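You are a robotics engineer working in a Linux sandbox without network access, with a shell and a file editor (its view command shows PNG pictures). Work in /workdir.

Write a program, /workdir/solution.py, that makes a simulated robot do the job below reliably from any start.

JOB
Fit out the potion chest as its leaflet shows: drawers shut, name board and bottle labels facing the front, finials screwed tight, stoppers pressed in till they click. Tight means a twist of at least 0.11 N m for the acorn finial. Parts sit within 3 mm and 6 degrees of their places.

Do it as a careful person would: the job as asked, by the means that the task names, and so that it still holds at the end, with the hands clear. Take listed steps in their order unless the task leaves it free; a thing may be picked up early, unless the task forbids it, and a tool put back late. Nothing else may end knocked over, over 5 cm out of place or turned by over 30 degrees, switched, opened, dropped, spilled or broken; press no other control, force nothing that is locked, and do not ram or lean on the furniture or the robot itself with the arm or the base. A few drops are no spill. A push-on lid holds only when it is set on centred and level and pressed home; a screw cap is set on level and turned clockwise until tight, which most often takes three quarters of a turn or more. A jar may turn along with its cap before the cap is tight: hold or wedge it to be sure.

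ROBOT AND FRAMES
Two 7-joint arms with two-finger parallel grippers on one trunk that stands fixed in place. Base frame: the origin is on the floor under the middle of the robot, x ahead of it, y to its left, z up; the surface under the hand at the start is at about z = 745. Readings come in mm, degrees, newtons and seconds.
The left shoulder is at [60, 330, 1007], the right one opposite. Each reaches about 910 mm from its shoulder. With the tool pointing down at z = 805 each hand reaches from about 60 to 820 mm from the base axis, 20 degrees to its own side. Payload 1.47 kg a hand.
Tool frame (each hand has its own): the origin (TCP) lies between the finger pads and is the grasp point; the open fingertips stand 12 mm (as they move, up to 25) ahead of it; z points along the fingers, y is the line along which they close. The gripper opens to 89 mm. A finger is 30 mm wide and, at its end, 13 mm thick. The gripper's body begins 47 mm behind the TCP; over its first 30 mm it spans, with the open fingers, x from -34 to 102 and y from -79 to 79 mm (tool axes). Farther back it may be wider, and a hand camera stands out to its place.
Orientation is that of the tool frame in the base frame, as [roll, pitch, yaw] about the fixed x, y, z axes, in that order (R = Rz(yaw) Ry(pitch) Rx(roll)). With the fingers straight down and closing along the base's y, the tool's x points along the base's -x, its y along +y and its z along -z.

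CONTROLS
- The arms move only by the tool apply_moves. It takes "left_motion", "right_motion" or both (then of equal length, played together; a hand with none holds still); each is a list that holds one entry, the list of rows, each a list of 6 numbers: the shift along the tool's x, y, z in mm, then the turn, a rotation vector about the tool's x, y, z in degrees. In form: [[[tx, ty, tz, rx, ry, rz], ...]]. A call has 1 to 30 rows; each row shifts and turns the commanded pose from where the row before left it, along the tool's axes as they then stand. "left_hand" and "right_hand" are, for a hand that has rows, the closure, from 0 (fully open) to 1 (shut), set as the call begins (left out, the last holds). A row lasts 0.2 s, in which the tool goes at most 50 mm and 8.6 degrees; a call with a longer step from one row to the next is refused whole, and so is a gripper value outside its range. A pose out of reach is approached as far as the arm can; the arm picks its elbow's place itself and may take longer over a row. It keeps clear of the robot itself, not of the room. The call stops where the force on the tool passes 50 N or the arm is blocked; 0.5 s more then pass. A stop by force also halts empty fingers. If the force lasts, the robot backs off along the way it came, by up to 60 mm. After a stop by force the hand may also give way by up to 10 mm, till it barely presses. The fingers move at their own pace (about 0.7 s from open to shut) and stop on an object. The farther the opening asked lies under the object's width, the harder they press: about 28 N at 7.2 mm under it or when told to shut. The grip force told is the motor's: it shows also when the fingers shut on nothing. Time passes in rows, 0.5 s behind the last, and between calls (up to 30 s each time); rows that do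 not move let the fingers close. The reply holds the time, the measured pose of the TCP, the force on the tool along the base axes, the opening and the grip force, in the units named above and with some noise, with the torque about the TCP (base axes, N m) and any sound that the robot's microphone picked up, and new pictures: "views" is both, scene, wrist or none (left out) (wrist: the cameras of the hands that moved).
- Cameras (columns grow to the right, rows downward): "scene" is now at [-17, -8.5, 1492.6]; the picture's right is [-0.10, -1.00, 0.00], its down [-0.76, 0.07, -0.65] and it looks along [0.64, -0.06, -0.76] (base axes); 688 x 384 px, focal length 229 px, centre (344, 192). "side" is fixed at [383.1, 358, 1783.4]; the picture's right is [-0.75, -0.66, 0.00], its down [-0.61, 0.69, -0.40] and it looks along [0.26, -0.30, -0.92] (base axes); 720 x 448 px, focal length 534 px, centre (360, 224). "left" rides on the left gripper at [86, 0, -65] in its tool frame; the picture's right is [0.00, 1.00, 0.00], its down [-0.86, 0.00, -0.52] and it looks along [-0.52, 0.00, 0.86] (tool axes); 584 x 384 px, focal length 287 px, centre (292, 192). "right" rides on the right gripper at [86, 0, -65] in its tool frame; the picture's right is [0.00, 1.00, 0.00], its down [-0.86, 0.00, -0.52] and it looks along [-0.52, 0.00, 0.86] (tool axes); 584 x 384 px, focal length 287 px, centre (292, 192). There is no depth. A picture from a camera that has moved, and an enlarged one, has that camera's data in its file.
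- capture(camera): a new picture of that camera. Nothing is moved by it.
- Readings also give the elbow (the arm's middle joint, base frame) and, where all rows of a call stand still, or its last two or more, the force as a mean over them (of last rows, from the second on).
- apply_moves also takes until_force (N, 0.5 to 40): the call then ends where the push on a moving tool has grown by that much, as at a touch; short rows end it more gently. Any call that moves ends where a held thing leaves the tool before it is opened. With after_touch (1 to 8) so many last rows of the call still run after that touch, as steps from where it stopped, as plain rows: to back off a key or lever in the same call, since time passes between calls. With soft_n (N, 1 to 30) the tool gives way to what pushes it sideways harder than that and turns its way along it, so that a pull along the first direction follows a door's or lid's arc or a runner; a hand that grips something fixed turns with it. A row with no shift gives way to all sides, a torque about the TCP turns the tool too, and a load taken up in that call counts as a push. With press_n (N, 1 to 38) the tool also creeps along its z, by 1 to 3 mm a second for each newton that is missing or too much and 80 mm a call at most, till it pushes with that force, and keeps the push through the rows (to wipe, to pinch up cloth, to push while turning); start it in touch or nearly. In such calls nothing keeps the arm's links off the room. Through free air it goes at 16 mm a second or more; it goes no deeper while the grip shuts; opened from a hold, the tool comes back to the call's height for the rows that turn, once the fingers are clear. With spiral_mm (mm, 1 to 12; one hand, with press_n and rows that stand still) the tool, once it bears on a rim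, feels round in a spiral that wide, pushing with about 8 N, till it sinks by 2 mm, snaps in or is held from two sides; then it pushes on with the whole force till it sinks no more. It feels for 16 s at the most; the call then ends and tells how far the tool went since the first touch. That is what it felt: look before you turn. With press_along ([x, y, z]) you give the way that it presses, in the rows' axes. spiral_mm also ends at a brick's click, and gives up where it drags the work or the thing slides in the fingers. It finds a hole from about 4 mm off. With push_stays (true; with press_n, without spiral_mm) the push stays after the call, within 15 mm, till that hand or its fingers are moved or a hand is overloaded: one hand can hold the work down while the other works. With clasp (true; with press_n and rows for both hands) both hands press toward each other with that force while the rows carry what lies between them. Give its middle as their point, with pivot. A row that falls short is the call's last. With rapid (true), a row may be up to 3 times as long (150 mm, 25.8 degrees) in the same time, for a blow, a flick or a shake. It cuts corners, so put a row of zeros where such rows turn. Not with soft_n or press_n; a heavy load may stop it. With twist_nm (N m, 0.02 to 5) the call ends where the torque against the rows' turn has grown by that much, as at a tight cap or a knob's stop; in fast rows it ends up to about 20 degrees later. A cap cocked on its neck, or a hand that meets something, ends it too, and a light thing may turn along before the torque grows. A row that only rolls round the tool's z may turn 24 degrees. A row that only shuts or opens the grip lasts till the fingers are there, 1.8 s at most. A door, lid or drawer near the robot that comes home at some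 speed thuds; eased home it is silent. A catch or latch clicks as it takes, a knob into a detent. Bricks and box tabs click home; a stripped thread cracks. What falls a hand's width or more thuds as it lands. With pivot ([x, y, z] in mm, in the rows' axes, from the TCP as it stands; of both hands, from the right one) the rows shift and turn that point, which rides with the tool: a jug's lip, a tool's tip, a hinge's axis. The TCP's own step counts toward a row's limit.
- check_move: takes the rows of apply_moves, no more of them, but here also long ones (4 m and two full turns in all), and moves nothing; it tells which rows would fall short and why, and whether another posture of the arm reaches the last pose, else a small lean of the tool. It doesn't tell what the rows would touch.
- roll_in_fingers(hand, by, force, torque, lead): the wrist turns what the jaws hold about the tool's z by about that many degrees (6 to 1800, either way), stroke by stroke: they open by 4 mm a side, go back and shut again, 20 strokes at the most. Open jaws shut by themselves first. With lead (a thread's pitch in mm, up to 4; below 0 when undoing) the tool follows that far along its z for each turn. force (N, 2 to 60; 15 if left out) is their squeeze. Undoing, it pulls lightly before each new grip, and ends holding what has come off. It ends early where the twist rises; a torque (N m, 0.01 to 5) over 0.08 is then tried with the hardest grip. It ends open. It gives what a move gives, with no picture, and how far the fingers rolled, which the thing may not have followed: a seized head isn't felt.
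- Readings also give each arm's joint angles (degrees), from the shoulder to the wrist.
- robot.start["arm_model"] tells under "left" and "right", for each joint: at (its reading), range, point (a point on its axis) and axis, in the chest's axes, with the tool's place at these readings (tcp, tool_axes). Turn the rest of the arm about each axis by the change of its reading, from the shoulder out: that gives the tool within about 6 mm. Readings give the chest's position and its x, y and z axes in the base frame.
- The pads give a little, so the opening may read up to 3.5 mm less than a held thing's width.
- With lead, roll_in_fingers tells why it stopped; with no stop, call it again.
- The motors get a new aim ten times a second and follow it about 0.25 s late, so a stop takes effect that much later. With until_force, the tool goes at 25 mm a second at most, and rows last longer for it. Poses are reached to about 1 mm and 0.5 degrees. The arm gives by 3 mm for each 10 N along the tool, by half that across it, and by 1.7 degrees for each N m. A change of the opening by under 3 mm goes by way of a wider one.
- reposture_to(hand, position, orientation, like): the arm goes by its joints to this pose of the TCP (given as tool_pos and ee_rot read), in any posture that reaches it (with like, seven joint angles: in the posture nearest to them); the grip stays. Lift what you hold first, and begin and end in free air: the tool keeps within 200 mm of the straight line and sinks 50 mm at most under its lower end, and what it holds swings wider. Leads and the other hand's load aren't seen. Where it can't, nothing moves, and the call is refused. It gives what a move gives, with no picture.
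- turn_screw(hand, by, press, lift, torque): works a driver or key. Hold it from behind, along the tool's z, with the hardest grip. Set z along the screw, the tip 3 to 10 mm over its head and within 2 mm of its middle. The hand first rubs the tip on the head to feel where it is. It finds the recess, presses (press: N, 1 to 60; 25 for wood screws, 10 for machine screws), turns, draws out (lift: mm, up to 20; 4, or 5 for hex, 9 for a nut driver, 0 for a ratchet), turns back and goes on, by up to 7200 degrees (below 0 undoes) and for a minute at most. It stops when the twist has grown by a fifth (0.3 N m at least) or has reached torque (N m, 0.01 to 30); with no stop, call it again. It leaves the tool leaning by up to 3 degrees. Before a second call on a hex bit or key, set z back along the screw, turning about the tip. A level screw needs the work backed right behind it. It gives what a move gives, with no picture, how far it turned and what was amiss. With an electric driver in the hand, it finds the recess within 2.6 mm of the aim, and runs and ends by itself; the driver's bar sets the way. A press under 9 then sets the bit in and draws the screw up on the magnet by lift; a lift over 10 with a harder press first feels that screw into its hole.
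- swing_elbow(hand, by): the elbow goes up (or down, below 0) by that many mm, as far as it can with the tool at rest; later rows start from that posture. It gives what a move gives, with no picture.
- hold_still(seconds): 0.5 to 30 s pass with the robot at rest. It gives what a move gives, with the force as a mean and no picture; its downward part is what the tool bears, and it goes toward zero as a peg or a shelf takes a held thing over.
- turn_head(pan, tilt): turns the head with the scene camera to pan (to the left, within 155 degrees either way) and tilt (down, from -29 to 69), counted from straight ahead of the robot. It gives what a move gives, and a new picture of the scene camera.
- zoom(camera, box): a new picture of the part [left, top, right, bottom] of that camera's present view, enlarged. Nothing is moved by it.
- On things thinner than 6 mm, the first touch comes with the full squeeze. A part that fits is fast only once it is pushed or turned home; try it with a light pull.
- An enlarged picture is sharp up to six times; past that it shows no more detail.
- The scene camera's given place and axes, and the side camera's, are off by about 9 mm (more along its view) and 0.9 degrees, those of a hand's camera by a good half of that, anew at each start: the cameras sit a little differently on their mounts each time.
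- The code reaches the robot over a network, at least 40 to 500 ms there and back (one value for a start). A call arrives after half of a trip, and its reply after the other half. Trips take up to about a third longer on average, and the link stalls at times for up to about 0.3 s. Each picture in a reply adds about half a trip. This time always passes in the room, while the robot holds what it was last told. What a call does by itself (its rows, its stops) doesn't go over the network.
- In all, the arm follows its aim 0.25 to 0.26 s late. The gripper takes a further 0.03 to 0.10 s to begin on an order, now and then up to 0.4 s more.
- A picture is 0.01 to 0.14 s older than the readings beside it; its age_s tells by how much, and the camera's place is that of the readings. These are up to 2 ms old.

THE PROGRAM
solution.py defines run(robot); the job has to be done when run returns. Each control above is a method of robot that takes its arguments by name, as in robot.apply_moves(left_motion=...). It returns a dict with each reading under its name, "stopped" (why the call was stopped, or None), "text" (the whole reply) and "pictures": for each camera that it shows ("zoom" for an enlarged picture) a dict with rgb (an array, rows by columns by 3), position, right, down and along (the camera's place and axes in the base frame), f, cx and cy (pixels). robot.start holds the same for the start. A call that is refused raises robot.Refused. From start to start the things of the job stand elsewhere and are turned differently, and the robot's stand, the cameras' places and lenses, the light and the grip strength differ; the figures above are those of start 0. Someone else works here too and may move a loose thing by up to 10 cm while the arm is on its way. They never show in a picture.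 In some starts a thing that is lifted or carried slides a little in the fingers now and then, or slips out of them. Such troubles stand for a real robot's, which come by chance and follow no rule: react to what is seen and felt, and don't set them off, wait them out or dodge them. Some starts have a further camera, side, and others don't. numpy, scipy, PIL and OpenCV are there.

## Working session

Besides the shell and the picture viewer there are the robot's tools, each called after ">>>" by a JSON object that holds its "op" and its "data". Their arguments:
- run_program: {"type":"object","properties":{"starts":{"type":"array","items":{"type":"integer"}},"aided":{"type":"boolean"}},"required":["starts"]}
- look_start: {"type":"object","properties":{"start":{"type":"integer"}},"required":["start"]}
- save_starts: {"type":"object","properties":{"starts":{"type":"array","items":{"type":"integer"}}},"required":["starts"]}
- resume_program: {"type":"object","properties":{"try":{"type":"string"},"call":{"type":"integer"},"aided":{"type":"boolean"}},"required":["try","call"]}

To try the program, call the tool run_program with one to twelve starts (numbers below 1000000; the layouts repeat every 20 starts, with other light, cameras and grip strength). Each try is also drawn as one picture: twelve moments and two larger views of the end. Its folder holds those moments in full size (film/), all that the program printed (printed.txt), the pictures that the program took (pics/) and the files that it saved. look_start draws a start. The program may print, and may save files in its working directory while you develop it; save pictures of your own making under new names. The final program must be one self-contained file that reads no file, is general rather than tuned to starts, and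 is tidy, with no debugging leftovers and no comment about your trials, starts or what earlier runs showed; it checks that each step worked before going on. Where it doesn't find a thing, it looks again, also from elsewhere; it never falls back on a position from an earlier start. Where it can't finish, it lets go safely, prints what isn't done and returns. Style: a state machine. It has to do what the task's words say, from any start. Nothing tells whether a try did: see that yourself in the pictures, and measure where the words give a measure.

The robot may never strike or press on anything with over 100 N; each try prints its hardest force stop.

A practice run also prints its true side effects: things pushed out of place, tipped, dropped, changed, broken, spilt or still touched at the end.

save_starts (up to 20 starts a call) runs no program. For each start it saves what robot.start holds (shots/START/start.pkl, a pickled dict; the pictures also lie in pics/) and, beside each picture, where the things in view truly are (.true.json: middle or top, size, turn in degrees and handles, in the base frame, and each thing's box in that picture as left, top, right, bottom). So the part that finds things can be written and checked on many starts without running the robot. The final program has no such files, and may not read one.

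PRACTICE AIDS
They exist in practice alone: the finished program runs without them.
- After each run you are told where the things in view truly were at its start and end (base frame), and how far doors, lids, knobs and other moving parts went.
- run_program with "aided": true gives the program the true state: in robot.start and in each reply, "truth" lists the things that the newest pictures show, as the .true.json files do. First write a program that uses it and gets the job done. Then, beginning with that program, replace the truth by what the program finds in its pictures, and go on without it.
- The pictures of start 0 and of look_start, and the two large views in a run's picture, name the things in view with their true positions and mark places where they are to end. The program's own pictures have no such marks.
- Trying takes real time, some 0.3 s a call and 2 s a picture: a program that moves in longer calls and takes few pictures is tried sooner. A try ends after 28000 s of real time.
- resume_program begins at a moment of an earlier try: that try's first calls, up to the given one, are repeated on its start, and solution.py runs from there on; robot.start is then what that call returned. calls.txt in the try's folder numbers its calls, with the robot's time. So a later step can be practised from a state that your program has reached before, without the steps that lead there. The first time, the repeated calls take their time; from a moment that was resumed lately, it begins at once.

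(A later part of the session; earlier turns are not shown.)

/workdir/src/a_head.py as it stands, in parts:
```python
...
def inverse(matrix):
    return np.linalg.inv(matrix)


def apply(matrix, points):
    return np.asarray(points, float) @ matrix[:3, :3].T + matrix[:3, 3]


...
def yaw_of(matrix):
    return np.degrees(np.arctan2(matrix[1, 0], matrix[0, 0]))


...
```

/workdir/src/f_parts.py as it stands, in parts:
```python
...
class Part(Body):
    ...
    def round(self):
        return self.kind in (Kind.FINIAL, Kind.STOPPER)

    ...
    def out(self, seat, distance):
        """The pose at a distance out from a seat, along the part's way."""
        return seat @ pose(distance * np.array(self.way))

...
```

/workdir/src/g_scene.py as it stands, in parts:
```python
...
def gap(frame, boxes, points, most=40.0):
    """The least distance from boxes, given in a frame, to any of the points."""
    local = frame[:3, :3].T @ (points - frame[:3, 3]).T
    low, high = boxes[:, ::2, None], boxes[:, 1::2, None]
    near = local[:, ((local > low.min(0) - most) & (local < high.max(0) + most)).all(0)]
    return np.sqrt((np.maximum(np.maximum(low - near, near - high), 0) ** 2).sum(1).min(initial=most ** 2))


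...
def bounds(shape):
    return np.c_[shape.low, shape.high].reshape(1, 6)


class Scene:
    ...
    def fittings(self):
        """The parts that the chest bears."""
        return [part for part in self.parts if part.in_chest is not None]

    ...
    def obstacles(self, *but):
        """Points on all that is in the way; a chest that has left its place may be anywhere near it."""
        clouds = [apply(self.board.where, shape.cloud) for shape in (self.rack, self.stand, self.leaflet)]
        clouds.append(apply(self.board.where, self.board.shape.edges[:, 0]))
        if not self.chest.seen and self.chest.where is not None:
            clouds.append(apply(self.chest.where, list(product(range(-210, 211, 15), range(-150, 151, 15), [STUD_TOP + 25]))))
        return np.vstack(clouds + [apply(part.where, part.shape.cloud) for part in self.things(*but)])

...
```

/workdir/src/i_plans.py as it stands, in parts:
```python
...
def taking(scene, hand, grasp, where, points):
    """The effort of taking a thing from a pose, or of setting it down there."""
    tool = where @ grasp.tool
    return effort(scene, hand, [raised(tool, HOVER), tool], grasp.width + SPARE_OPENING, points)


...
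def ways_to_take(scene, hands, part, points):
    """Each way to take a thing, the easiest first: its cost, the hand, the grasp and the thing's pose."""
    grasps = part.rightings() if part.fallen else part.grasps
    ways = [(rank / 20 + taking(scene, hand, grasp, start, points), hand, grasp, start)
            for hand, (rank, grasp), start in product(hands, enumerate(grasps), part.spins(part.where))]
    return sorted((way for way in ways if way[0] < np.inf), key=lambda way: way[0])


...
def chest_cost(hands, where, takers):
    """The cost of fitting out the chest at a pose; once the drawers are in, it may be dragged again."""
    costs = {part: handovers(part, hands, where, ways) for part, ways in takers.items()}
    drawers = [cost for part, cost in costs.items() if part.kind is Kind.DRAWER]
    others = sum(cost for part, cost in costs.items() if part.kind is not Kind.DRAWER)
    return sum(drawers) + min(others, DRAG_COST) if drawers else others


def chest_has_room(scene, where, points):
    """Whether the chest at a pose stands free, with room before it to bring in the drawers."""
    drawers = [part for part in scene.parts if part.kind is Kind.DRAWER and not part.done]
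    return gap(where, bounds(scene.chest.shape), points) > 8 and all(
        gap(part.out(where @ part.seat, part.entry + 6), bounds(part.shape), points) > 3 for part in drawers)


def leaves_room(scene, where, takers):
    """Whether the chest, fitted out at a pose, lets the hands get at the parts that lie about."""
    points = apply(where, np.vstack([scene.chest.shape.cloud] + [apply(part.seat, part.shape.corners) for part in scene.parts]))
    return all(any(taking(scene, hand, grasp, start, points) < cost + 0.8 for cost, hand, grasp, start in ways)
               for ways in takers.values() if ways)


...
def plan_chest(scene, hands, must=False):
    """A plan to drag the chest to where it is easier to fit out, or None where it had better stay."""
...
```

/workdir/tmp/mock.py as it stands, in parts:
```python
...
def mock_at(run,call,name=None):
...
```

>>> {"op": "run_program", "data": {"starts": [60,61,62,64,65,69,73,75,76,77,79,70], "aided": true}}

```text
start 60: the program ran to its end; ended at 1549 s after 582 calls; force stops 0; side effects: none; picture: runs/031_start60/film.png
truly, at the start (base frame, mm): potion chest middle [683.0, -133.0, 854.0], turned -87.0 degrees; pink chest drawer middle [469.0, 152.0, 773.0], turned -87.0 degrees; cream chest drawer middle [473.0, 57.0, 773.0], turned -87.0 degrees; blue chest drawer middle [464.0, 247.0, 773.0], turned -87.0 degrees; potions name board middle [701.0, 158.0, 783.0], turned -87.0 degrees; purple potion bottle middle [600.0, 183.0, 789.0], turned -62.0 degrees; teal potion bottle middle [628.0, 115.0, 789.0], turned -117.0 degrees; orange potion bottle middle [621.0, 255.0, 789.0], turned -102.0 degrees; red potion bottle middle [567.0, 88.0, 789.0], turned 34.0 degrees; acorn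 finial middle [609.0, 41.0, 770.0], turned 110.0 degrees; acorn finial middle [677.0, 37.0, 770.0], turned 93.0 degrees; cork stopper middle [441.0, -55.0, 770.0], turned 93.0 degrees; cork stopper middle [444.0, -115.0, 770.0], turned 93.0 degrees; cork stopper middle [447.0, -175.0, 770.0], turned 93.0 degrees; cork stopper middle [450.0, -234.0, 770.0], turned 93.0 degrees; chest project board middle [574.0, 2.0, 755.0], turned -87.0 degrees
truly, at the end (base frame, mm): potion chest middle [576.0, -140.0, 854.0], turned -89.0 degrees; pink chest drawer middle [566.0, -74.0, 789.0], turned -88.0 degrees; cream chest drawer middle [568.0, -140.0, 789.0], turned -89.0 degrees; blue chest drawer middle [569.0, -206.0, 789.0], turned -89.0 degrees; potions name board middle [614.0, -140.0, 931.0], turned -89.0 degrees; purple potion bottle middle [560.0, -66.0, 853.0], turned -90.0 degrees; teal potion bottle middle [562.0, -115.0, 853.0], turned -88.0 degrees; orange potion bottle middle [562.0, -166.0, 853.0], turned -90.0 degrees; red potion bottle middle [564.0, -216.0, 853.0], turned -89.0 degrees; acorn finial middle [612.0, -41.0, 961.0], turned 87.0 degrees; acorn finial middle [617.0, -236.0, 961.0], turned -36.0 degrees; cork stopper middle [560.0, -66.0, 892.0], turned -138.0 degrees; cork stopper middle [562.0, -115.0, 892.0], turned -137.0 degrees; cork stopper middle [562.0, -166.0, 892.0], turned -177.0 degrees; cork stopper middle [564.0, -216.0, 892.0], turned -143.0 degrees; sign letter a middle [437.0, 647.0, 751.0], turned -70.0 degrees
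align: there is no clear way for the left hand
align: there is no clear way for the left hand
check: the teal bottle does not sit in its place
the chest is fitted out
real 1659 cpu 161 sim 1549 calls 582

start 61: the program ran to its end; ended at 1417 s after 513 calls; force stops 0; side effects: none; picture: runs/031_start61/film.png
truly, at the start (base frame, mm): potion chest middle [514.0, -278.0, 854.0], turned -90.0 degrees; pink chest drawer middle [315.0, 18.0, 773.0], turned -90.0 degrees; cream chest drawer middle [315.0, -77.0, 773.0], turned -90.0 degrees; blue chest drawer middle [316.0, 113.0, 773.0], turned -90.0 degrees; potions name board middle [548.0, 12.0, 783.0], turned -90.0 degrees; purple potion bottle middle [448.0, 42.0, 789.0], turned -65.0 degrees; teal potion bottle middle [490.0, -37.0, 789.0], turned 173.0 degrees; orange potion bottle middle [489.0, 104.0, 789.0], turned -65.0 degrees; red potion bottle middle [407.0, -37.0, 789.0], turned -70.0 degrees; acorn finial middle [462.0, -111.0, 770.0], turned 153.0 degrees; acorn finial middle [517.0, -108.0, 770.0], turned 90.0 degrees; cork stopper middle [276.0, -187.0, 770.0], turned 90.0 degrees; cork stopper middle [276.0, -247.0, 770.0], turned 90.0 degrees; cork stopper middle [276.0, -307.0, 770.0], turned 90.0 degrees; cork stopper middle [275.0, -367.0, 770.0], turned 90.0 degrees; purple t-shirt middle [431.0, -638.0, 783.0]
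truly, at the end (base frame, mm): potion chest middle [484.0, -278.0, 854.0], turned -105.0 degrees; pink chest drawer middle [493.0, -212.0, 789.0], turned -105.0 degrees; cream chest drawer middle [475.0, -276.0, 789.0], turned -105.0 degrees; blue chest drawer middle [458.0, -340.0, 789.0], turned -105.0 degrees; potions name board middle [520.0, -289.0, 931.0], turned -105.0 degrees; purple potion bottle middle [489.0, -202.0, 853.0], turned -106.0 degrees; teal potion bottle middle [476.0, -251.0, 853.0], turned -105.0 degrees; orange potion bottle middle [463.0, -299.0, 853.0], turned -105.0 degrees; red potion bottle middle [450.0, -347.0, 853.0], turned -105.0 degrees; acorn finial middle [546.0, -194.0, 961.0], turned 127.0 degrees; acorn finial middle [495.0, -383.0, 961.0], turned 87.0 degrees; cork stopper middle [489.0, -202.0, 892.0], turned -137.0 degrees; cork stopper middle [463.0, -299.0, 892.0], turned -160.0 degrees; cork stopper middle [476.0, -251.0, 892.0], turned -133.0 degrees; cork stopper middle [450.0, -347.0, 892.0], turned -91.0 degrees; half moon middle [372.0, 503.0, 751.0], turned -65.0 degrees
lift: the red bottle slipped out of the fingers
the chest is fitted out
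real 1499 cpu 147 sim 1416 calls 513

start 62: the program ran to its end; ended at 447 s after 153 calls; force stops 0; side effects: none; picture: runs/031_start62/film.png
truly, at the start (base frame, mm): potion chest middle [517.0, -213.0, 854.0], turned 116.0 degrees; pink chest drawer middle [302.0, 90.0, 773.0], turned -90.0 degrees; cream chest drawer middle [302.0, -5.0, 773.0], turned -90.0 degrees; blue chest drawer middle [302.0, 185.0, 773.0], turned -90.0 degrees; potions name board middle [534.0, 86.0, 783.0], turned -90.0 degrees; purple potion bottle middle [442.0, 123.0, 789.0], turned -15.0 degrees; teal potion bottle middle [459.0, 45.0, 789.0], turned -120.0 degrees; orange potion bottle middle [459.0, 185.0, 789.0], turned -105.0 degrees; red potion bottle middle [394.0, 35.0, 789.0], turned -70.0 degrees; acorn finial middle [429.0, -35.0, 770.0], turned 90.0 degrees; acorn finial middle [504.0, -34.0, 770.0], turned 90.0 degrees; cork stopper middle [264.0, -115.0, 770.0], turned 90.0 degrees; cork stopper middle [264.0, -175.0, 770.0], turned 90.0 degrees; cork stopper middle [264.0, -235.0, 770.0], turned 90.0 degrees; cork stopper middle [264.0, -295.0, 770.0], turned 90.0 degrees; chest project board middle [399.0, -65.0, 755.0], turned -90.0 degrees
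truly, at the end (base frame, mm): potion chest middle [512.0, -205.0, 854.0], turned -91.0 degrees; pink chest drawer middle [302.0, 90.0, 773.0], turned -90.0 degrees; cream chest drawer middle [302.0, -5.0, 773.0], turned -90.0 degrees; blue chest drawer middle [301.0, 185.0, 773.0], turned -90.0 degrees; potions name board middle [534.0, 86.0, 783.0], turned -90.0 degrees; purple potion bottle middle [442.0, 124.0, 789.0], turned -15.0 degrees; teal potion bottle middle [459.0, 46.0, 789.0], turned -120.0 degrees; orange potion bottle middle [459.0, 186.0, 789.0], turned -105.0 degrees; red potion bottle middle [394.0, 36.0, 789.0], turned -70.0 degrees; acorn finial middle [429.0, -34.0, 770.0], turned 90.0 degrees; acorn finial middle [504.0, -34.0, 770.0], turned 90.0 degrees; cork stopper middle [264.0, -115.0, 770.0], turned 90.0 degrees; cork stopper middle [264.0, -175.0, 770.0], turned 90.0 degrees; cork stopper middle [264.0, -235.0, 770.0], turned 90.0 degrees; cork stopper middle [264.0, -295.0, 770.0], turned 90.0 degrees; purple t-shirt middle [431.0, -538.0, 783.0]
there is no way to fit the pink drawer
not done: pink drawer, cream drawer, blue drawer, name board, left finial, right finial, purple bottle, teal bottle, orange bottle, red bottle, purple bottle's stopper, teal bottle's stopper, orange bottle's stopper, red bottle's stopper
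real 745 cpu 140 sim 447 calls 153

start 64: the program ran to its end; ended at 1326 s after 481 calls; force stops 0; side effects: none; picture: runs/031_start64/film.png
truly, at the start (base frame, mm): potion chest middle [564.0, -203.0, 854.0], turned -89.0 degrees; pink chest drawer middle [360.0, 89.0, 773.0], turned -89.0 degrees; cream chest drawer middle [362.0, -6.0, 773.0], turned -89.0 degrees; blue chest drawer middle [359.0, 184.0, 773.0], turned -89.0 degrees; potions name board middle [593.0, 87.0, 783.0], turned -89.0 degrees; purple potion bottle middle [493.0, 116.0, 789.0], turned -64.0 degrees; teal potion bottle middle [518.0, 46.0, 789.0], turned -119.0 degrees; orange potion bottle middle [517.0, 186.0, 789.0], turned -104.0 degrees; red potion bottle middle [456.0, 48.0, 789.0], turned 29.0 degrees; acorn finial middle [489.0, -34.0, 770.0], turned 91.0 degrees; acorn finial middle [551.0, -26.0, 770.0], turned -79.0 degrees; cork stopper middle [325.0, -116.0, 770.0], turned 91.0 degrees; cork stopper middle [326.0, -176.0, 770.0], turned 91.0 degrees; cork stopper middle [327.0, -236.0, 770.0], turned 91.0 degrees; cork stopper middle [327.0, -296.0, 770.0], turned 91.0 degrees; chest project board middle [460.0, -65.0, 755.0], turned -89.0 degrees
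truly, at the end (base frame, mm): potion chest middle [565.0, -203.0, 854.0], turned -92.0 degrees; pink chest drawer middle [558.0, -137.0, 789.0], turned -91.0 degrees; cream chest drawer middle [556.0, -203.0, 789.0], turned -92.0 degrees; blue chest drawer middle [554.0, -269.0, 789.0], turned -92.0 degrees; potions name board middle [603.0, -204.0, 931.0], turned -92.0 degrees; purple potion bottle middle [553.0, -127.0, 853.0], turned -92.0 degrees; teal potion bottle middle [552.0, -178.0, 853.0], turned -92.0 degrees; orange potion bottle middle [550.0, -228.0, 853.0], turned -92.0 degrees; red potion bottle middle [548.0, -278.0, 853.0], turned -91.0 degrees; acorn finial middle [606.0, -107.0, 961.0], turned 153.0 degrees; acorn finial middle [600.0, -302.0, 961.0], turned -83.0 degrees; cork stopper middle [552.0, -178.0, 892.0], turned -117.0 degrees; cork stopper middle [550.0, -228.0, 892.0], turned -156.0 degrees; cork stopper middle [553.0, -127.0, 892.0], turned -119.0 degrees; cork stopper middle [548.0, -278.0, 892.0], turned -90.0 degrees; purple t-shirt middle [481.0, -538.0, 783.0]
the chest is fitted out
real 1457 cpu 136 sim 1326 calls 481

start 65: the program ran to its end; ended at 1349 s after 496 calls; force stops 0; side effects: none; picture: runs/031_start65/film.png
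truly, at the start (base frame, mm): potion chest middle [566.0, -179.0, 854.0], turned -88.0 degrees; pink chest drawer middle [356.0, 110.0, 773.0], turned -88.0 degrees; cream chest drawer middle [359.0, 15.0, 773.0], turned -88.0 degrees; blue chest drawer middle [353.0, 205.0, 773.0], turned -88.0 degrees; potions name board middle [588.0, 112.0, 783.0], turned -88.0 degrees; purple potion bottle middle [506.0, 147.0, 789.0], turned -130.0 degrees; teal potion bottle middle [515.0, 70.0, 789.0], turned -118.0 degrees; orange potion bottle middle [510.0, 210.0, 789.0], turned -103.0 degrees; red potion bottle middle [450.0, 58.0, 789.0], turned -68.0 degrees; acorn finial middle [487.0, -11.0, 770.0], turned 92.0 degrees; acorn finial middle [562.0, -9.0, 770.0], turned 92.0 degrees; cork stopper middle [325.0, -97.0, 770.0], turned 92.0 degrees; cork stopper middle [327.0, -157.0, 770.0], turned 92.0 degrees; cork stopper middle [329.0, -216.0, 770.0], turned 92.0 degrees; cork stopper middle [331.0, -276.0, 770.0], turned 92.0 degrees; chest project board middle [458.0, -42.0, 755.0], turned -88.0 degrees
truly, at the end (base frame, mm): potion chest middle [568.0, -178.0, 854.0], turned -88.0 degrees; pink chest drawer middle [558.0, -112.0, 789.0], turned -88.0 degrees; cream chest drawer middle [560.0, -178.0, 789.0], turned -88.0 degrees; blue chest drawer middle [562.0, -244.0, 789.0], turned -88.0 degrees; potions name board middle [607.0, -177.0, 931.0], turned -88.0 degrees; purple potion bottle middle [552.0, -104.0, 853.0], turned -90.0 degrees; teal potion bottle middle [554.0, -153.0, 853.0], turned -89.0 degrees; orange potion bottle middle [554.0, -203.0, 853.0], turned -88.0 degrees; red potion bottle middle [556.0, -254.0, 853.0], turned -88.0 degrees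; acorn finial middle [603.0, -79.0, 961.0], turned -70.0 degrees; acorn finial middle [609.0, -274.0, 961.0], turned 99.0 degrees; cork stopper middle [554.0, -153.0, 892.0], turned -140.0 degrees; cork stopper middle [552.0, -104.0, 892.0], turned -142.0 degrees; cork stopper middle [554.0, -203.0, 892.0], turned -145.0 degrees; cork stopper middle [556.0, -254.0, 892.0], turned -86.0 degrees; purple t-shirt middle [481.0, -538.0, 783.0]
align: the purple bottle's stopper slipped out of the fingers
the chest is fitted out
real 1475 cpu 134 sim 1349 calls 496

start 69: the program ran to its end; ended at 404 s after 151 calls; force stops 0; side effects: none; picture: runs/031_start69/film.png
truly, at the start (base frame, mm): potion chest middle [568.0, -196.0, 854.0], turned -88.0 degrees; pink chest drawer middle [359.0, 93.0, 773.0], turned -88.0 degrees; cream chest drawer middle [362.0, -2.0, 773.0], turned -88.0 degrees; blue chest drawer middle [357.0, 188.0, 773.0], turned -88.0 degrees; potions name board middle [592.0, 95.0, 783.0], turned -88.0 degrees; purple potion bottle middle [491.0, 122.0, 789.0], turned -63.0 degrees; teal potion bottle middle [518.0, 53.0, 789.0], turned -118.0 degrees; orange potion bottle middle [514.0, 193.0, 789.0], turned -103.0 degrees; red potion bottle middle [451.0, 60.0, 789.0], turned 119.0 degrees; acorn finial middle [503.0, -42.0, 770.0], turned -163.0 degrees; acorn finial middle [565.0, -26.0, 770.0], turned 92.0 degrees; cork stopper middle [328.0, -113.0, 770.0], turned 92.0 degrees; cork stopper middle [329.0, -173.0, 770.0], turned 92.0 degrees; cork stopper middle [331.0, -233.0, 770.0], turned 92.0 degrees; cork stopper middle [332.0, -293.0, 770.0], turned 92.0 degrees; chest project board middle [461.0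, -59.0, 755.0], turned -88.0 degrees
truly, at the end (base frame, mm): potion chest middle [573.0, -197.0, 854.0], turned -87.0 degrees; pink chest drawer middle [359.0, 93.0, 773.0], turned -88.0 degrees; cream chest drawer middle [362.0, -2.0, 773.0], turned -88.0 degrees; blue chest drawer middle [357.0, 188.0, 773.0], turned -88.0 degrees; potions name board middle [592.0, 95.0, 783.0], turned -88.0 degrees; purple potion bottle middle [491.0, 122.0, 789.0], turned -63.0 degrees; teal potion bottle middle [518.0, 53.0, 789.0], turned -118.0 degrees; orange potion bottle middle [514.0, 193.0, 789.0], turned -103.0 degrees; red potion bottle middle [451.0, 60.0, 789.0], turned 119.0 degrees; acorn finial middle [503.0, -42.0, 770.0], turned -163.0 degrees; acorn finial middle [565.0, -26.0, 770.0], turned 92.0 degrees; cork stopper middle [328.0, -113.0, 770.0], turned 92.0 degrees; cork stopper middle [329.0, -173.0, 770.0], turned 92.0 degrees; cork stopper middle [331.0, -233.0, 770.0], turned 92.0 degrees; cork stopper middle [333.0, -293.0, 770.0], turned 92.0 degrees; purple t-shirt middle [481.0, -538.0, 783.0]
there is no way to fit the pink drawer
not done: pink drawer, cream drawer, blue drawer, name board, left finial, right finial, purple bottle, teal bottle, orange bottle, red bottle, purple bottle's stopper, teal bottle's stopper, orange bottle's stopper, red bottle's stopper
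real 685 cpu 124 sim 404 calls 151

start 73: the program ran to its end; ended at 383 s after 151 calls; force stops 0; side effects: none; picture: runs/031_start73/film.png
truly, at the start (base frame, mm): potion chest middle [574.0, -241.0, 854.0], turned -88.0 degrees; pink chest drawer middle [365.0, 48.0, 773.0], turned -88.0 degrees; cream chest drawer middle [368.0, -47.0, 773.0], turned -88.0 degrees; blue chest drawer middle [362.0, 143.0, 773.0], turned -88.0 degrees; potions name board middle [598.0, 50.0, 783.0], turned -88.0 degrees; purple potion bottle middle [505.0, 92.0, 789.0], turned -20.0 degrees; teal potion bottle middle [524.0, 8.0, 789.0], turned -118.0 degrees; orange potion bottle middle [520.0, 148.0, 789.0], turned -103.0 degrees; red potion bottle middle [459.0, -4.0, 789.0], turned -68.0 degrees; acorn finial middle [492.0, -88.0, 770.0], turned -25.0 degrees; acorn finial middle [571.0, -71.0, 770.0], turned 92.0 degrees; cork stopper middle [333.0, -158.0, 770.0], turned 92.0 degrees; cork stopper middle [335.0, -218.0, 770.0], turned 92.0 degrees; cork stopper middle [336.0, -278.0, 770.0], turned 92.0 degrees; cork stopper middle [338.0, -338.0, 770.0], turned 92.0 degrees; chest project board middle [467.0, -104.0, 755.0], turned -88.0 degrees
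truly, at the end (base frame, mm): potion chest middle [577.0, -242.0, 854.0], turned -87.0 degrees; pink chest drawer middle [365.0, 48.0, 773.0], turned -88.0 degrees; cream chest drawer middle [368.0, -47.0, 773.0], turned -88.0 degrees; blue chest drawer middle [362.0, 143.0, 773.0], turned -88.0 degrees; potions name board middle [598.0, 50.0, 783.0], turned -88.0 degrees; purple potion bottle middle [505.0, 92.0, 789.0], turned -20.0 degrees; teal potion bottle middle [524.0, 8.0, 789.0], turned -118.0 degrees; orange potion bottle middle [520.0, 148.0, 789.0], turned -103.0 degrees; red potion bottle middle [459.0, -4.0, 789.0], turned -68.0 degrees; acorn finial middle [492.0, -88.0, 770.0], turned -25.0 degrees; acorn finial middle [571.0, -71.0, 770.0], turned 92.0 degrees; cork stopper middle [333.0, -158.0, 770.0], turned 92.0 degrees; cork stopper middle [335.0, -218.0, 770.0], turned 92.0 degrees; cork stopper middle [337.0, -278.0, 770.0], turned 92.0 degrees; cork stopper middle [338.0, -338.0, 770.0], turned 92.0 degrees; sign letter a middle [337.0, 547.0, 751.0], turned -70.0 degrees
there is no way to fit the pink drawer
not done: pink drawer, cream drawer, blue drawer, name board, left finial, right finial, purple bottle, teal bottle, orange bottle, red bottle, purple bottle's stopper, teal bottle's stopper, orange bottle's stopper, red bottle's stopper
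real 654 cpu 125 sim 382 calls 151

start 75: the program ran to its end; ended at 1461 s after 570 calls; force stops 0; side effects: none; picture: runs/031_start75/film.png
truly, at the start (base frame, mm): potion chest middle [621.0, -204.0, 854.0], turned -91.0 degrees; pink chest drawer middle [425.0, 94.0, 773.0], turned -91.0 degrees; cream chest drawer middle [424.0, -1.0, 773.0], turned -91.0 degrees; blue chest drawer middle [454.0, 205.0, 773.0], turned 176.0 degrees; potions name board middle [658.0, 85.0, 783.0], turned -91.0 degrees; purple potion bottle middle [558.0, 117.0, 789.0], turned -66.0 degrees; teal potion bottle middle [582.0, 47.0, 789.0], turned -121.0 degrees; orange potion bottle middle [584.0, 187.0, 789.0], turned -106.0 degrees; red potion bottle middle [517.0, 38.0, 789.0], turned -71.0 degrees; acorn finial middle [551.0, -33.0, 770.0], turned 89.0 degrees; acorn finial middle [626.0, -34.0, 770.0], turned 89.0 degrees; cork stopper middle [384.0, -110.0, 770.0], turned 89.0 degrees; cork stopper middle [383.0, -170.0, 770.0], turned 89.0 degrees; cork stopper middle [382.0, -230.0, 770.0], turned 89.0 degrees; cork stopper middle [381.0, -290.0, 770.0], turned 89.0 degrees; chest project board middle [520.0, -62.0, 755.0], turned -91.0 degrees
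truly, at the end (base frame, mm): potion chest middle [624.0, -204.0, 854.0], turned -91.0 degrees; pink chest drawer middle [617.0, -137.0, 789.0], turned -91.0 degrees; cream chest drawer middle [616.0, -203.0, 789.0], turned -91.0 degrees; blue chest drawer middle [614.0, -270.0, 789.0], turned -91.0 degrees; potions name board middle [662.0, -205.0, 931.0], turned -91.0 degrees; purple potion bottle middle [611.0, -128.0, 853.0], turned -92.0 degrees; teal potion bottle middle [610.0, -178.0, 853.0], turned -93.0 degrees; orange potion bottle middle [610.0, -228.0, 853.0], turned -90.0 degrees; red potion bottle middle [608.0, -278.0, 853.0], turned -93.0 degrees; acorn finial middle [664.0, -107.0, 961.0], turned 71.0 degrees; acorn finial middle [660.0, -302.0, 961.0], turned 36.0 degrees; cork stopper middle [608.0, -278.0, 892.0], turned -128.0 degrees; cork stopper middle [611.0, -128.0, 892.0], turned -138.0 degrees; cork stopper middle [610.0, -178.0, 892.0], turned -92.0 degrees; cork stopper middle [610.0, -228.0, 892.0], turned -114.0 degrees; sign letter a middle [387.0, 597.0, 751.0], turned -70.0 degrees
set_down: the blue drawer met something on its way down
lift: the purple bottle slipped out of the fingers
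check: the teal bottle does not sit in its place
check: the teal bottle does not sit in its place
set_down: the orange bottle met something on its way down
the chest is fitted out
real 1579 cpu 143 sim 1461 calls 570

start 76: the program ran to its end; ended at 1281 s after 479 calls; force stops 0; side effects: none; picture: runs/031_start76/film.png
truly, at the start (base frame, mm): potion chest middle [526.0, -155.0, 854.0], turned -90.0 degrees; pink chest drawer middle [324.0, 139.0, 773.0], turned -90.0 degrees; cream chest drawer middle [325.0, 44.0, 773.0], turned -90.0 degrees; blue chest drawer middle [324.0, 234.0, 773.0], turned -90.0 degrees; potions name board middle [557.0, 135.0, 783.0], turned -90.0 degrees; purple potion bottle middle [457.0, 165.0, 789.0], turned -65.0 degrees; teal potion bottle middle [482.0, 95.0, 789.0], turned -120.0 degrees; orange potion bottle middle [482.0, 235.0, 789.0], turned -105.0 degrees; red potion bottle middle [417.0, 85.0, 789.0], turned -70.0 degrees; acorn finial middle [454.0, -2.0, 770.0], turned 152.0 degrees; acorn finial middle [527.0, 15.0, 770.0], turned 90.0 degrees; cork stopper middle [287.0, -66.0, 770.0], turned 90.0 degrees; cork stopper middle [288.0, -126.0, 770.0], turned 90.0 degrees; cork stopper middle [288.0, -186.0, 770.0], turned 90.0 degrees; cork stopper middle [288.0, -246.0, 770.0], turned 90.0 degrees; chest project board middle [422.0, -15.0, 755.0], turned -90.0 degrees
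truly, at the end (base frame, mm): potion chest middle [527.0, -155.0, 854.0], turned -90.0 degrees; pink chest drawer middle [518.0, -88.0, 789.0], turned -89.0 degrees; cream chest drawer middle [519.0, -154.0, 789.0], turned -90.0 degrees; blue chest drawer middle [519.0, -221.0, 789.0], turned -90.0 degrees; potions name board middle [565.0, -155.0, 931.0], turned -90.0 degrees; purple potion bottle middle [512.0, -80.0, 853.0], turned -91.0 degrees; teal potion bottle middle [513.0, -129.0, 853.0], turned -90.0 degrees; orange potion bottle middle [513.0, -180.0, 853.0], turned -90.0 degrees; red potion bottle middle [513.0, -230.0, 853.0], turned -89.0 degrees; acorn finial middle [565.0, -57.0, 961.0], turned 120.0 degrees; acorn finial middle [566.0, -252.0, 961.0], turned 38.0 degrees; cork stopper middle [513.0, -129.0, 892.0], turned -147.0 degrees; cork stopper middle [513.0, -230.0, 892.0], turned 176.0 degrees; cork stopper middle [512.0, -80.0, 892.0], turned -16.0 degrees; cork stopper middle [513.0, -180.0, 892.0], turned -152.0 degrees; purple t-shirt middle [431.0, -488.0, 783.0]
the chest is fitted out
real 1403 cpu 124 sim 1281 calls 479

start 77: the program ran to its end; ended at 1285 s after 506 calls; force stops 0; side effects: none; picture: runs/031_start77/film.png
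truly, at the start (base frame, mm): potion chest middle [518.0, -90.0, 854.0], turned -89.0 degrees; pink chest drawer middle [315.0, 203.0, 773.0], turned -89.0 degrees; cream chest drawer middle [315.0, 108.0, 773.0], turned -89.0 degrees; blue chest drawer middle [314.0, 298.0, 773.0], turned -89.0 degrees; potions name board middle [547.0, 200.0, 783.0], turned -89.0 degrees; purple potion bottle middle [447.0, 229.0, 789.0], turned -64.0 degrees; teal potion bottle middle [478.0, 179.0, 789.0], turned -21.0 degrees; orange potion bottle middle [482.0, 283.0, 789.0], turned 124.0 degrees; red potion bottle middle [408.0, 148.0, 789.0], turned -69.0 degrees; acorn finial middle [459.0, 74.0, 770.0], turned 151.0 degrees; acorn finial middle [518.0, 80.0, 770.0], turned 91.0 degrees; cork stopper middle [279.0, -3.0, 770.0], turned 91.0 degrees; cork stopper middle [280.0, -63.0, 770.0], turned 91.0 degrees; cork stopper middle [280.0, -123.0, 770.0], turned 91.0 degrees; cork stopper middle [281.0, -183.0, 770.0], turned 91.0 degrees; chest project board middle [413.0, 49.0, 755.0], turned -89.0 degrees
truly, at the end (base frame, mm): potion chest middle [520.0, -91.0, 854.0], turned -89.0 degrees; pink chest drawer middle [511.0, -25.0, 789.0], turned -89.0 degrees; cream chest drawer middle [511.0, -91.0, 789.0], turned -89.0 degrees; blue chest drawer middle [512.0, -158.0, 789.0], turned -89.0 degrees; potions name board middle [559.0, -92.0, 931.0], turned -89.0 degrees; purple potion bottle middle [505.0, -17.0, 853.0], turned -90.0 degrees; teal potion bottle middle [506.0, -67.0, 853.0], turned -91.0 degrees; orange potion bottle middle [507.0, -117.0, 853.0], turned -90.0 degrees; red potion bottle middle [506.0, -167.0, 853.0], turned -89.0 degrees; acorn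 finial middle [557.0, 7.0, 961.0], turned -179.0 degrees; acorn finial middle [559.0, -188.0, 961.0], turned 39.0 degrees; cork stopper middle [506.0, -167.0, 892.0], turned -163.0 degrees; cork stopper middle [507.0, -117.0, 892.0], turned 173.0 degrees; cork stopper middle [506.0, -67.0, 892.0], turned -2.0 degrees; cork stopper middle [505.0, -17.0, 892.0], turned -8.0 degrees; folded green t-shirt middle [407.0, 505.0, 776.0], turned -89.0 degrees
the chest is fitted out
real 1421 cpu 135 sim 1285 calls 506

start 79: the program ran to its end; ended at 494 s after 186 calls; force stops 0; side effects: none; picture: runs/031_start79/film.png
truly, at the start (base frame, mm): potion chest middle [522.0, -202.0, 854.0], turned -89.0 degrees; pink chest drawer middle [315.0, 88.0, 773.0], turned -89.0 degrees; cream chest drawer middle [317.0, -7.0, 773.0], turned -89.0 degrees; blue chest drawer middle [334.0, 191.0, 773.0], turned 4.0 degrees; potions name board middle [547.0, 88.0, 783.0], turned -89.0 degrees; purple potion bottle middle [447.0, 116.0, 789.0], turned -64.0 degrees; teal potion bottle middle [473.0, 47.0, 789.0], turned -119.0 degrees; orange potion bottle middle [478.0, 194.0, 789.0], turned 165.0 degrees; red potion bottle middle [409.0, 35.0, 789.0], turned -69.0 degrees; acorn finial middle [445.0, -34.0, 770.0], turned 91.0 degrees; acorn finial middle [524.0, -42.0, 770.0], turned -89.0 degrees; cork stopper middle [282.0, -118.0, 770.0], turned 91.0 degrees; cork stopper middle [283.0, -178.0, 770.0], turned 91.0 degrees; cork stopper middle [285.0, -238.0, 770.0], turned 91.0 degrees; cork stopper middle [286.0, -298.0, 770.0], turned 91.0 degrees; chest project board middle [416.0, -65.0, 755.0], turned -89.0 degrees
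truly, at the end (base frame, mm): potion chest middle [524.0, -204.0, 854.0], turned -88.0 degrees; pink chest drawer middle [513.0, -137.0, 789.0], turned -88.0 degrees; cream chest drawer middle [317.0, -7.0, 773.0], turned -89.0 degrees; blue chest drawer middle [335.0, 191.0, 773.0], turned 4.0 degrees; potions name board middle [548.0, 88.0, 783.0], turned -89.0 degrees; purple potion bottle middle [447.0, 116.0, 789.0], turned -64.0 degrees; teal potion bottle middle [473.0, 47.0, 789.0], turned -119.0 degrees; orange potion bottle middle [478.0, 194.0, 789.0], turned 165.0 degrees; red potion bottle middle [409.0, 35.0, 789.0], turned -69.0 degrees; acorn finial middle [445.0, -34.0, 770.0], turned 91.0 degrees; acorn finial middle [524.0, -42.0, 770.0], turned -89.0 degrees; cork stopper middle [282.0, -118.0, 770.0], turned 91.0 degrees; cork stopper middle [283.0, -178.0, 770.0], turned 91.0 degrees; cork stopper middle [285.0, -238.0, 770.0], turned 91.0 degrees; cork stopper middle [286.0, -298.0, 770.0], turned 91.0 degrees; purple t-shirt middle [431.0, -538.0, 783.0]
there is no way to fit the cream drawer
not done: cream drawer, blue drawer, name board, left finial, right finial, purple bottle, teal bottle, orange bottle, red bottle, purple bottle's stopper, teal bottle's stopper, orange bottle's stopper, red bottle's stopper
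real 729 cpu 132 sim 494 calls 186

start 70: the program ran to its end; ended at 576 s after 238 calls; force stops 0; side effects: none; picture: runs/031_start70/film.png
truly, at the start (base frame, mm): potion chest middle [675.0, -92.0, 854.0], turned -92.0 degrees; pink chest drawer middle [482.0, 208.0, 773.0], turned -92.0 degrees; cream chest drawer middle [480.0, 113.0, 773.0], turned -92.0 degrees; blue chest drawer middle [485.0, 303.0, 773.0], turned -92.0 degrees; potions name board middle [715.0, 197.0, 783.0], turned -92.0 degrees; purple potion bottle middle [615.0, 230.0, 789.0], turned -67.0 degrees; teal potion bottle middle [639.0, 159.0, 789.0], turned -122.0 degrees; orange potion bottle middle [656.0, 312.0, 789.0], turned -57.0 degrees; red potion bottle middle [573.0, 151.0, 789.0], turned -72.0 degrees; acorn finial middle [606.0, 80.0, 770.0], turned 88.0 degrees; acorn finial middle [681.0, 78.0, 770.0], turned 88.0 degrees; cork stopper middle [439.0, 4.0, 770.0], turned 88.0 degrees; cork stopper middle [438.0, -56.0, 770.0], turned 88.0 degrees; cork stopper middle [436.0, -116.0, 770.0], turned 88.0 degrees; cork stopper middle [435.0, -176.0, 770.0], turned 88.0 degrees; chest project board middle [576.0, 51.0, 755.0], turned -92.0 degrees
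truly, at the end (base frame, mm): potion chest middle [586.0, -91.0, 854.0], turned -93.0 degrees; pink chest drawer middle [581.0, -25.0, 789.0], turned -93.0 degrees; cream chest drawer middle [578.0, -90.0, 789.0], turned -93.0 degrees; blue chest drawer middle [575.0, -157.0, 789.0], turned -92.0 degrees; potions name board middle [715.0, 197.0, 783.0], turned -92.0 degrees; purple potion bottle middle [615.0, 230.0, 789.0], turned -67.0 degrees; teal potion bottle middle [638.0, 159.0, 789.0], turned -122.0 degrees; orange potion bottle middle [656.0, 312.0, 789.0], turned -57.0 degrees; red potion bottle middle [573.0, 151.0, 789.0], turned -72.0 degrees; acorn finial middle [606.0, 80.0, 770.0], turned 88.0 degrees; acorn finial middle [681.0, 78.0, 770.0], turned 88.0 degrees; cork stopper middle [439.0, 4.0, 770.0], turned 88.0 degrees; cork stopper middle [438.0, -56.0, 770.0], turned 88.0 degrees; cork stopper middle [436.0, -116.0, 770.0], turned 88.0 degrees; cork stopper middle [434.0, -176.0, 770.0], turned 88.0 degrees; folded green t-shirt middle [557.0, 506.0, 776.0], turned -89.0 degrees
there is no way to fit the name board
not done: name board, left finial, right finial, purple bottle, teal bottle, orange bottle, red bottle, purple bottle's stopper, teal bottle's stopper, orange bottle's stopper, red bottle's stopper
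real 821 cpu 145 sim 576 calls 238
```

```bash
cd /workdir; cat tmp/mock.py; for s in 62 69 73 79 70; do echo $s; grep '^==' runs/031_start$s/trace.txt | awk '{printf "%s:%s ", $2,$4}' | cut -c1-700; echo; done
```

```text
"offline job at a saved state, with a kinematic stand-in for the arm"
from lib import *
exec(compile(open('/workdir/tmp/dev.py').read(),'dev.py','exec'),globals())
LOG=sys.stdout
class Mock:
    Refused=Refused;n=0
    def __init__(s,k): s.start=pickle.load(open(f'/workdir/shots/{k}/start.pkl','rb'))
def mock_at(run,call,name=None):
    St=pickle.load(open(glob.glob(f'/workdir/runs/{run}*/states.pkl')[0],'rb'));n,st,S=[x for x in St if x[0]<=call and name in(None,x[1])][-1]
    job=Job(Mock(int(run.split('start')[1])%40));restore(job,S)
    for h in job.hands:
        h.tool=h.aim;h.joints=h.posture(h.aim);h.opening=h.held_width if h.load else 40
        def rep(tool,joints,h=h):
            P=np.array([h.chain(j)[0][:3,3] for j in np.linspace(h.joints,joints,21)]);a,b=P[0],P[-1];u=unit(b-a);d=P-a
            print('repos',h.side,tool[:3,3].round(),joints.round(),'off line',np.linalg.norm(d-np.outer(d@u,u),axis=1).max().round(),'sink',(min(a[2],b[2])-P[:,2].min()).round())
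            h.tool=h.aim=tool;h.joints=joints
            if h.load: h.load.where=tool@h.hold
        h.reposture=rep
    return job,st
62
SURVEY:0 CALIBRATE:27 CHOOSE:41 CALIBRATE:41 CHOOSE:56 APPROACH:56 GRASP:62 DRAG:66 CHOOSE:71 APPROACH:71 GRASP:74 DRAG:80 CHOOSE:84 APPROACH:84 GRASP:87 DRAG:91 CHOOSE:95 APPROACH:95 GRASP:98 DRAG:102 CHOOSE:106 APPROACH:106 GRASP:109 DRAG:114 CHOOSE:118 APPROACH:118 GRASP:121 DRAG:126 CHOOSE:130 APPROACH:130 GRASP:133 DRAG:137 CHOOSE:141 APPROACH:141 GRASP:144 DRAG:148 CHOOSE:152 GIVE_UP:152 FINISH:152 

69
SURVEY:0 CALIBRATE:25 CHOOSE:40 CALIBRATE:40 CHOOSE:55 APPROACH:55 GRASP:60 DRAG:64 CHOOSE:68 APPROACH:68 GRASP:71 DRAG:77 CHOOSE:81 APPROACH:81 GRASP:84 DRAG:89 CHOOSE:93 APPROACH:93 GRASP:96 DRAG:102 CHOOSE:106 APPROACH:106 GRASP:109 DRAG:113 CHOOSE:117 APPROACH:117 GRASP:120 DRAG:124 CHOOSE:128 APPROACH:128 GRASP:131 DRAG:135 CHOOSE:139 APPROACH:139 GRASP:142 DRAG:146 CHOOSE:150 GIVE_UP:150 FINISH:150 

73
SURVEY:0 CALIBRATE:24 CHOOSE:38 CALIBRATE:38 CHOOSE:53 APPROACH:53 GRASP:58 DRAG:63 CHOOSE:67 APPROACH:67 GRASP:70 DRAG:75 CHOOSE:79 APPROACH:79 GRASP:82 DRAG:87 CHOOSE:91 APPROACH:91 GRASP:94 DRAG:101 CHOOSE:105 APPROACH:105 GRASP:108 DRAG:112 CHOOSE:116 APPROACH:116 GRASP:119 DRAG:123 CHOOSE:127 APPROACH:127 GRASP:130 DRAG:134 CHOOSE:138 APPROACH:138 GRASP:141 DRAG:146 CHOOSE:150 GIVE_UP:150 FINISH:150 

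79
SURVEY:0 CALIBRATE:25 CHOOSE:39 CALIBRATE:39 CHOOSE:54 APPROACH:54 GRASP:63 LIFT:71 ALIGN:73 INSERT:78 SHUT:84 CHECK:91 CHOOSE:94 APPROACH:94 GRASP:98 DRAG:102 CHOOSE:106 APPROACH:106 GRASP:109 DRAG:113 CHOOSE:117 APPROACH:117 GRASP:120 DRAG:124 CHOOSE:128 APPROACH:128 GRASP:131 DRAG:135 CHOOSE:139 APPROACH:139 GRASP:142 DRAG:146 CHOOSE:150 APPROACH:150 GRASP:153 DRAG:157 CHOOSE:161 APPROACH:161 GRASP:164 DRAG:169 CHOOSE:173 APPROACH:173 GRASP:176 DRAG:181 CHOOSE:185 GIVE_UP:185 FINISH:185 

70
SURVEY:0 CALIBRATE:24 CHOOSE:32 CALIBRATE:32 CHOOSE:46 APPROACH:46 GRASP:54 LIFT:60 ALIGN:62 INSERT:67 SHUT:73 CHECK:80 CHOOSE:83 APPROACH:83 GRASP:86 LIFT:90 ALIGN:92 INSERT:97 SHUT:102 CHECK:109 CHOOSE:112 APPROACH:112 GRASP:115 LIFT:121 ALIGN:123 INSERT:128 SHUT:134 CHECK:141 CHOOSE:144 APPROACH:144 GRASP:150 DRAG:154 CHOOSE:158 APPROACH:158 GRASP:161 DRAG:166 CHOOSE:170 APPROACH:170 GRASP:173 DRAG:177 CHOOSE:181 APPROACH:181 GRASP:184 DRAG:188 CHOOSE:192 APPROACH:192 GRASP:195 DRAG:199 CHOOSE:203 APPROACH:203 GRASP:206 DRAG:210 CHOOSE:214 APPROACH:214 GRASP:217 DRAG:221 CHOOSE:225 APPROACH:225 GRASP:228 DRAG:233 CHOOSE:237 GIVE_UP:237 FINISH:237 
```

```bash
cd /workdir/tmp; cat lib.py | head -30; cat > t21.py <<'E'
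from mock import *
for run,calls in (('031_start69',(55,68,81,93)),('031_start79',(94,106,117)),('031_start70',(144,158,170)),('031_start62',(95,106,118))):
  for c in calls:
    job,st=mock_at(run,c,'CHOOSE');scene=job.scene;hands=job.hands
    chest, riders = scene.chest, scene.fittings()
    points = scene.obstacles(chest, *riders)
    loose = [part for part in scene.parts if part.seen and part not in riders]
    takers = {part: ways_to_take(scene, hands, part, scene.obstacles(chest, *riders, *loose[:index + 1])) for index, part in enumerate(loose)}
    w=chest.where;b=inverse(scene.board.where)@w
    print(run,c,'uv',b[:2,3].round(1),round(yaw_of(b),1),'room',chest_has_room(scene,w,points),'gap',round(gap(w,bounds(chest.shape),points),1),[round(gap(p.out(w@p.seat,p.entry+6),bounds(p.shape),points),1) for p in scene.parts[:3]],'leaves',leaves_room(scene,w,takers),'cost',chest_cost(hands,w,takers))
    pts = apply(w, np.vstack([scene.chest.shape.cloud] + [apply(part.seat, part.shape.corners) for part in scene.parts]))
    for p,ways in takers.items():
        if ways and not any(taking(scene, hand, grasp, start, pts) < cost + 0.8 for cost, hand, grasp, start in ways): print('    blocked',p.name,len(ways),[(round(cost,2),hand.side,round(taking(scene, hand, grasp, start, pts),2)) for cost, hand, grasp, start in ways][:4])
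        if not ways: print('    no ways',p.name)
    pl=plan_chest(scene,hands)
    if pl: b=inverse(scene.board.where)@pl.spot;print('    drag to',b[:2,3].round(1),round(yaw_of(b),1))
E
python t21.py
```

```text
import glob,pickle,json,sys,os,time
for _f in sorted(glob.glob('/workdir/src/[a-y]_*.py')): exec(compile(open(_f).read(),_f,'exec'),globals())
np.set_printoptions(precision=2,suppress=True,linewidth=200)
sys.path.insert(0,'/workdir/tmp')
CAM=np.eye(4);CAM[:3,:3]=np.array([[0,1,0],[-.8555,0,-.5177],[-.5177,0,.8555]]).T;CAM[:3,3]=(86,0,-65)
SH={'potion chest':chest_shape(),'potions name board':name_board_shape(),'acorn finial':finial_shape(),'cork stopper':stopper_shape()}
for c in('pink','cream','blue'): SH[c+' chest drawer']=drawer_shape(c)
for c in BOTTLES: SH[c+' potion bottle']=bottle_shape(c)
def mkview(p,eye,w=89):
    v=View(p,eye);v.tool=v.nominal@inverse(CAM);v.blinds=[Body(finger_shape(round(w)),v.tool)];return v
def truebodies(T):
    out=[]
    for t in T:
        if t['name'] in SH and not t.get('tilt'):
            s=SH[t['name']];W=upright((0,0,0),t['yaw']);W[:3,3]=np.array(t['centre'])-apply(W,s.middle)
            if abs(W[2,3]-754.3)<1.5: W[2,3]=754.3
            b=Body(s,W);b.name=t['name'];out.append(b)
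    return out
def overlay(v,bodies,others=(),k=2):
    im=cv2.resize(np.uint8(np.clip(v.image,0,255)),None,fx=k,fy=k,interpolation=cv2.INTER_CUBIC)
    for b in bodies:
        P,n,f,w=match_edges(b,v,[o for o in (*bodies,*others) if o is not b],2)
        U=v.project(apply(b.where,P))
        for u,e,ww in zip(U,np.abs(((U-f)*n).sum(1)),w):
            cv2.circle(im,(int(u[0]*k),int(u[1]*k)),1 if k>1 else 0,(0,255,0) if e<.9 and ww>.05 else (255,0,0),-1)
    return im
def show(ims,cols=2,name='m.png'):
    ims=list(ims)+[ims[0]*0]*(-len(ims)%cols)
    cv2.imwrite('/workdir/tmp/'+name,np.vstack([np.hstack(ims[i:i+cols]) for i in range(0,len(ims),cols)])[...,::-1])
PAL=np.array([(200,170,110),(150,150,160),(0,0,0),(130,85,40),(40,130,40),(255,255,210),(255,150,190),(40,90,255),(255,220,0),(150,0,220),(0,220,220),(255,120,0),(220,0,0),(90,30,30)])
031_start69 55 uv [141.2 102.4] -0.1 room True gap 16.5 [np.float64(40.0), np.float64(40.0), np.float64(40.0)] leaves True cost inf
    drag to [140. 110.] 0.0
031_start69 68 uv [141.4 103.9] 1.2 room True gap 12.9 [np.float64(40.0), np.float64(40.0), np.float64(40.0)] leaves True cost inf
    drag to [140. 110.] 0.0
031_start69 81 uv [141.3 104.6] 1.4 room True gap 11.9 [np.float64(40.0), np.float64(40.0), np.float64(40.0)] leaves True cost inf
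    drag to [140. 110.] 0.0
031_start69 93 uv [141.4 104.3] 1.5 room True gap 12.1 [np.float64(40.0), np.float64(40.0), np.float64(40.0)] leaves True cost inf
    drag to [140. 110.] 0.0
031_start79 94 uv [140.6 102.3] -0.1 room True gap 16.6 [np.float64(40.0), np.float64(40.0), np.float64(40.0)] leaves False cost 0.0
    blocked right finial 24 [(np.float64(0.64), 'left', inf), (np.float64(0.64), 'right', inf), (np.float64(0.64), 'left', inf), (np.float64(0.64), 'right', inf)]
    drag to [140. 110.] -0.0
031_start79 106 uv [140.6 104.4] 0.7 room True gap 13.3 [np.float64(40.0), np.float64(40.0), np.float64(40.0)] leaves False cost 0.0
    blocked right finial 24 [(np.float64(0.64), 'left', inf), (np.float64(0.64), 'right', inf), (np.float64(0.64), 'left', inf), (np.float64(0.64), 'right', inf)]
    drag to [140. 110.] 0.0
031_start79 117 uv [141.1 104.4] 0.9 room True gap 13.0 [np.float64(40.0), np.float64(40.0), np.float64(40.0)] leaves False cost 0.0
    blocked right finial 24 [(np.float64(0.64), 'left', inf), (np.float64(0.64), 'right', inf), (np.float64(0.64), 'left', inf), (np.float64(0.64), 'right', inf)]
    drag to [140. 110.] 0.0
031_start70 144 uv [140.1 101.7] -0.0 room True gap 17.4 [np.float64(40.0), np.float64(40.0), np.float64(40.0)] leaves True cost inf
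    drag to [140.  10.] -0.0
031_start70 158 uv [141.   17.5] -1.2 room True gap 40.0 [np.float64(0.0), np.float64(0.0), np.float64(0.0)] leaves True cost inf
    drag to [140.  10.] -0.0
031_start70 170 uv [141.2  16.6] -1.6 room True gap 40.0 [np.float64(0.0), np.float64(0.0), np.float64(0.0)] leaves True cost inf
    drag to [140.  10.] -0.0
031_start62 95 uv [140.  111.8] -0.8 room False gap 5.7 [np.float64(40.0), np.float64(40.0), np.float64(40.0)] leaves True cost 0.0
    drag to [140. 110.] -0.0
031_start62 106 uv [139.8 112. ] -0.7 room False gap 5.8 [np.float64(40.0), np.float64(40.0), np.float64(40.0)] leaves True cost 0.0
    drag to [140. 110.] 0.0
031_start62 118 uv [140.1 112.4] -0.7 room False gap 5.4 [np.float64(40.0), np.float64(40.0), np.float64(40.0)] leaves True cost 0.0
    drag to [140. 110.] -0.0
```

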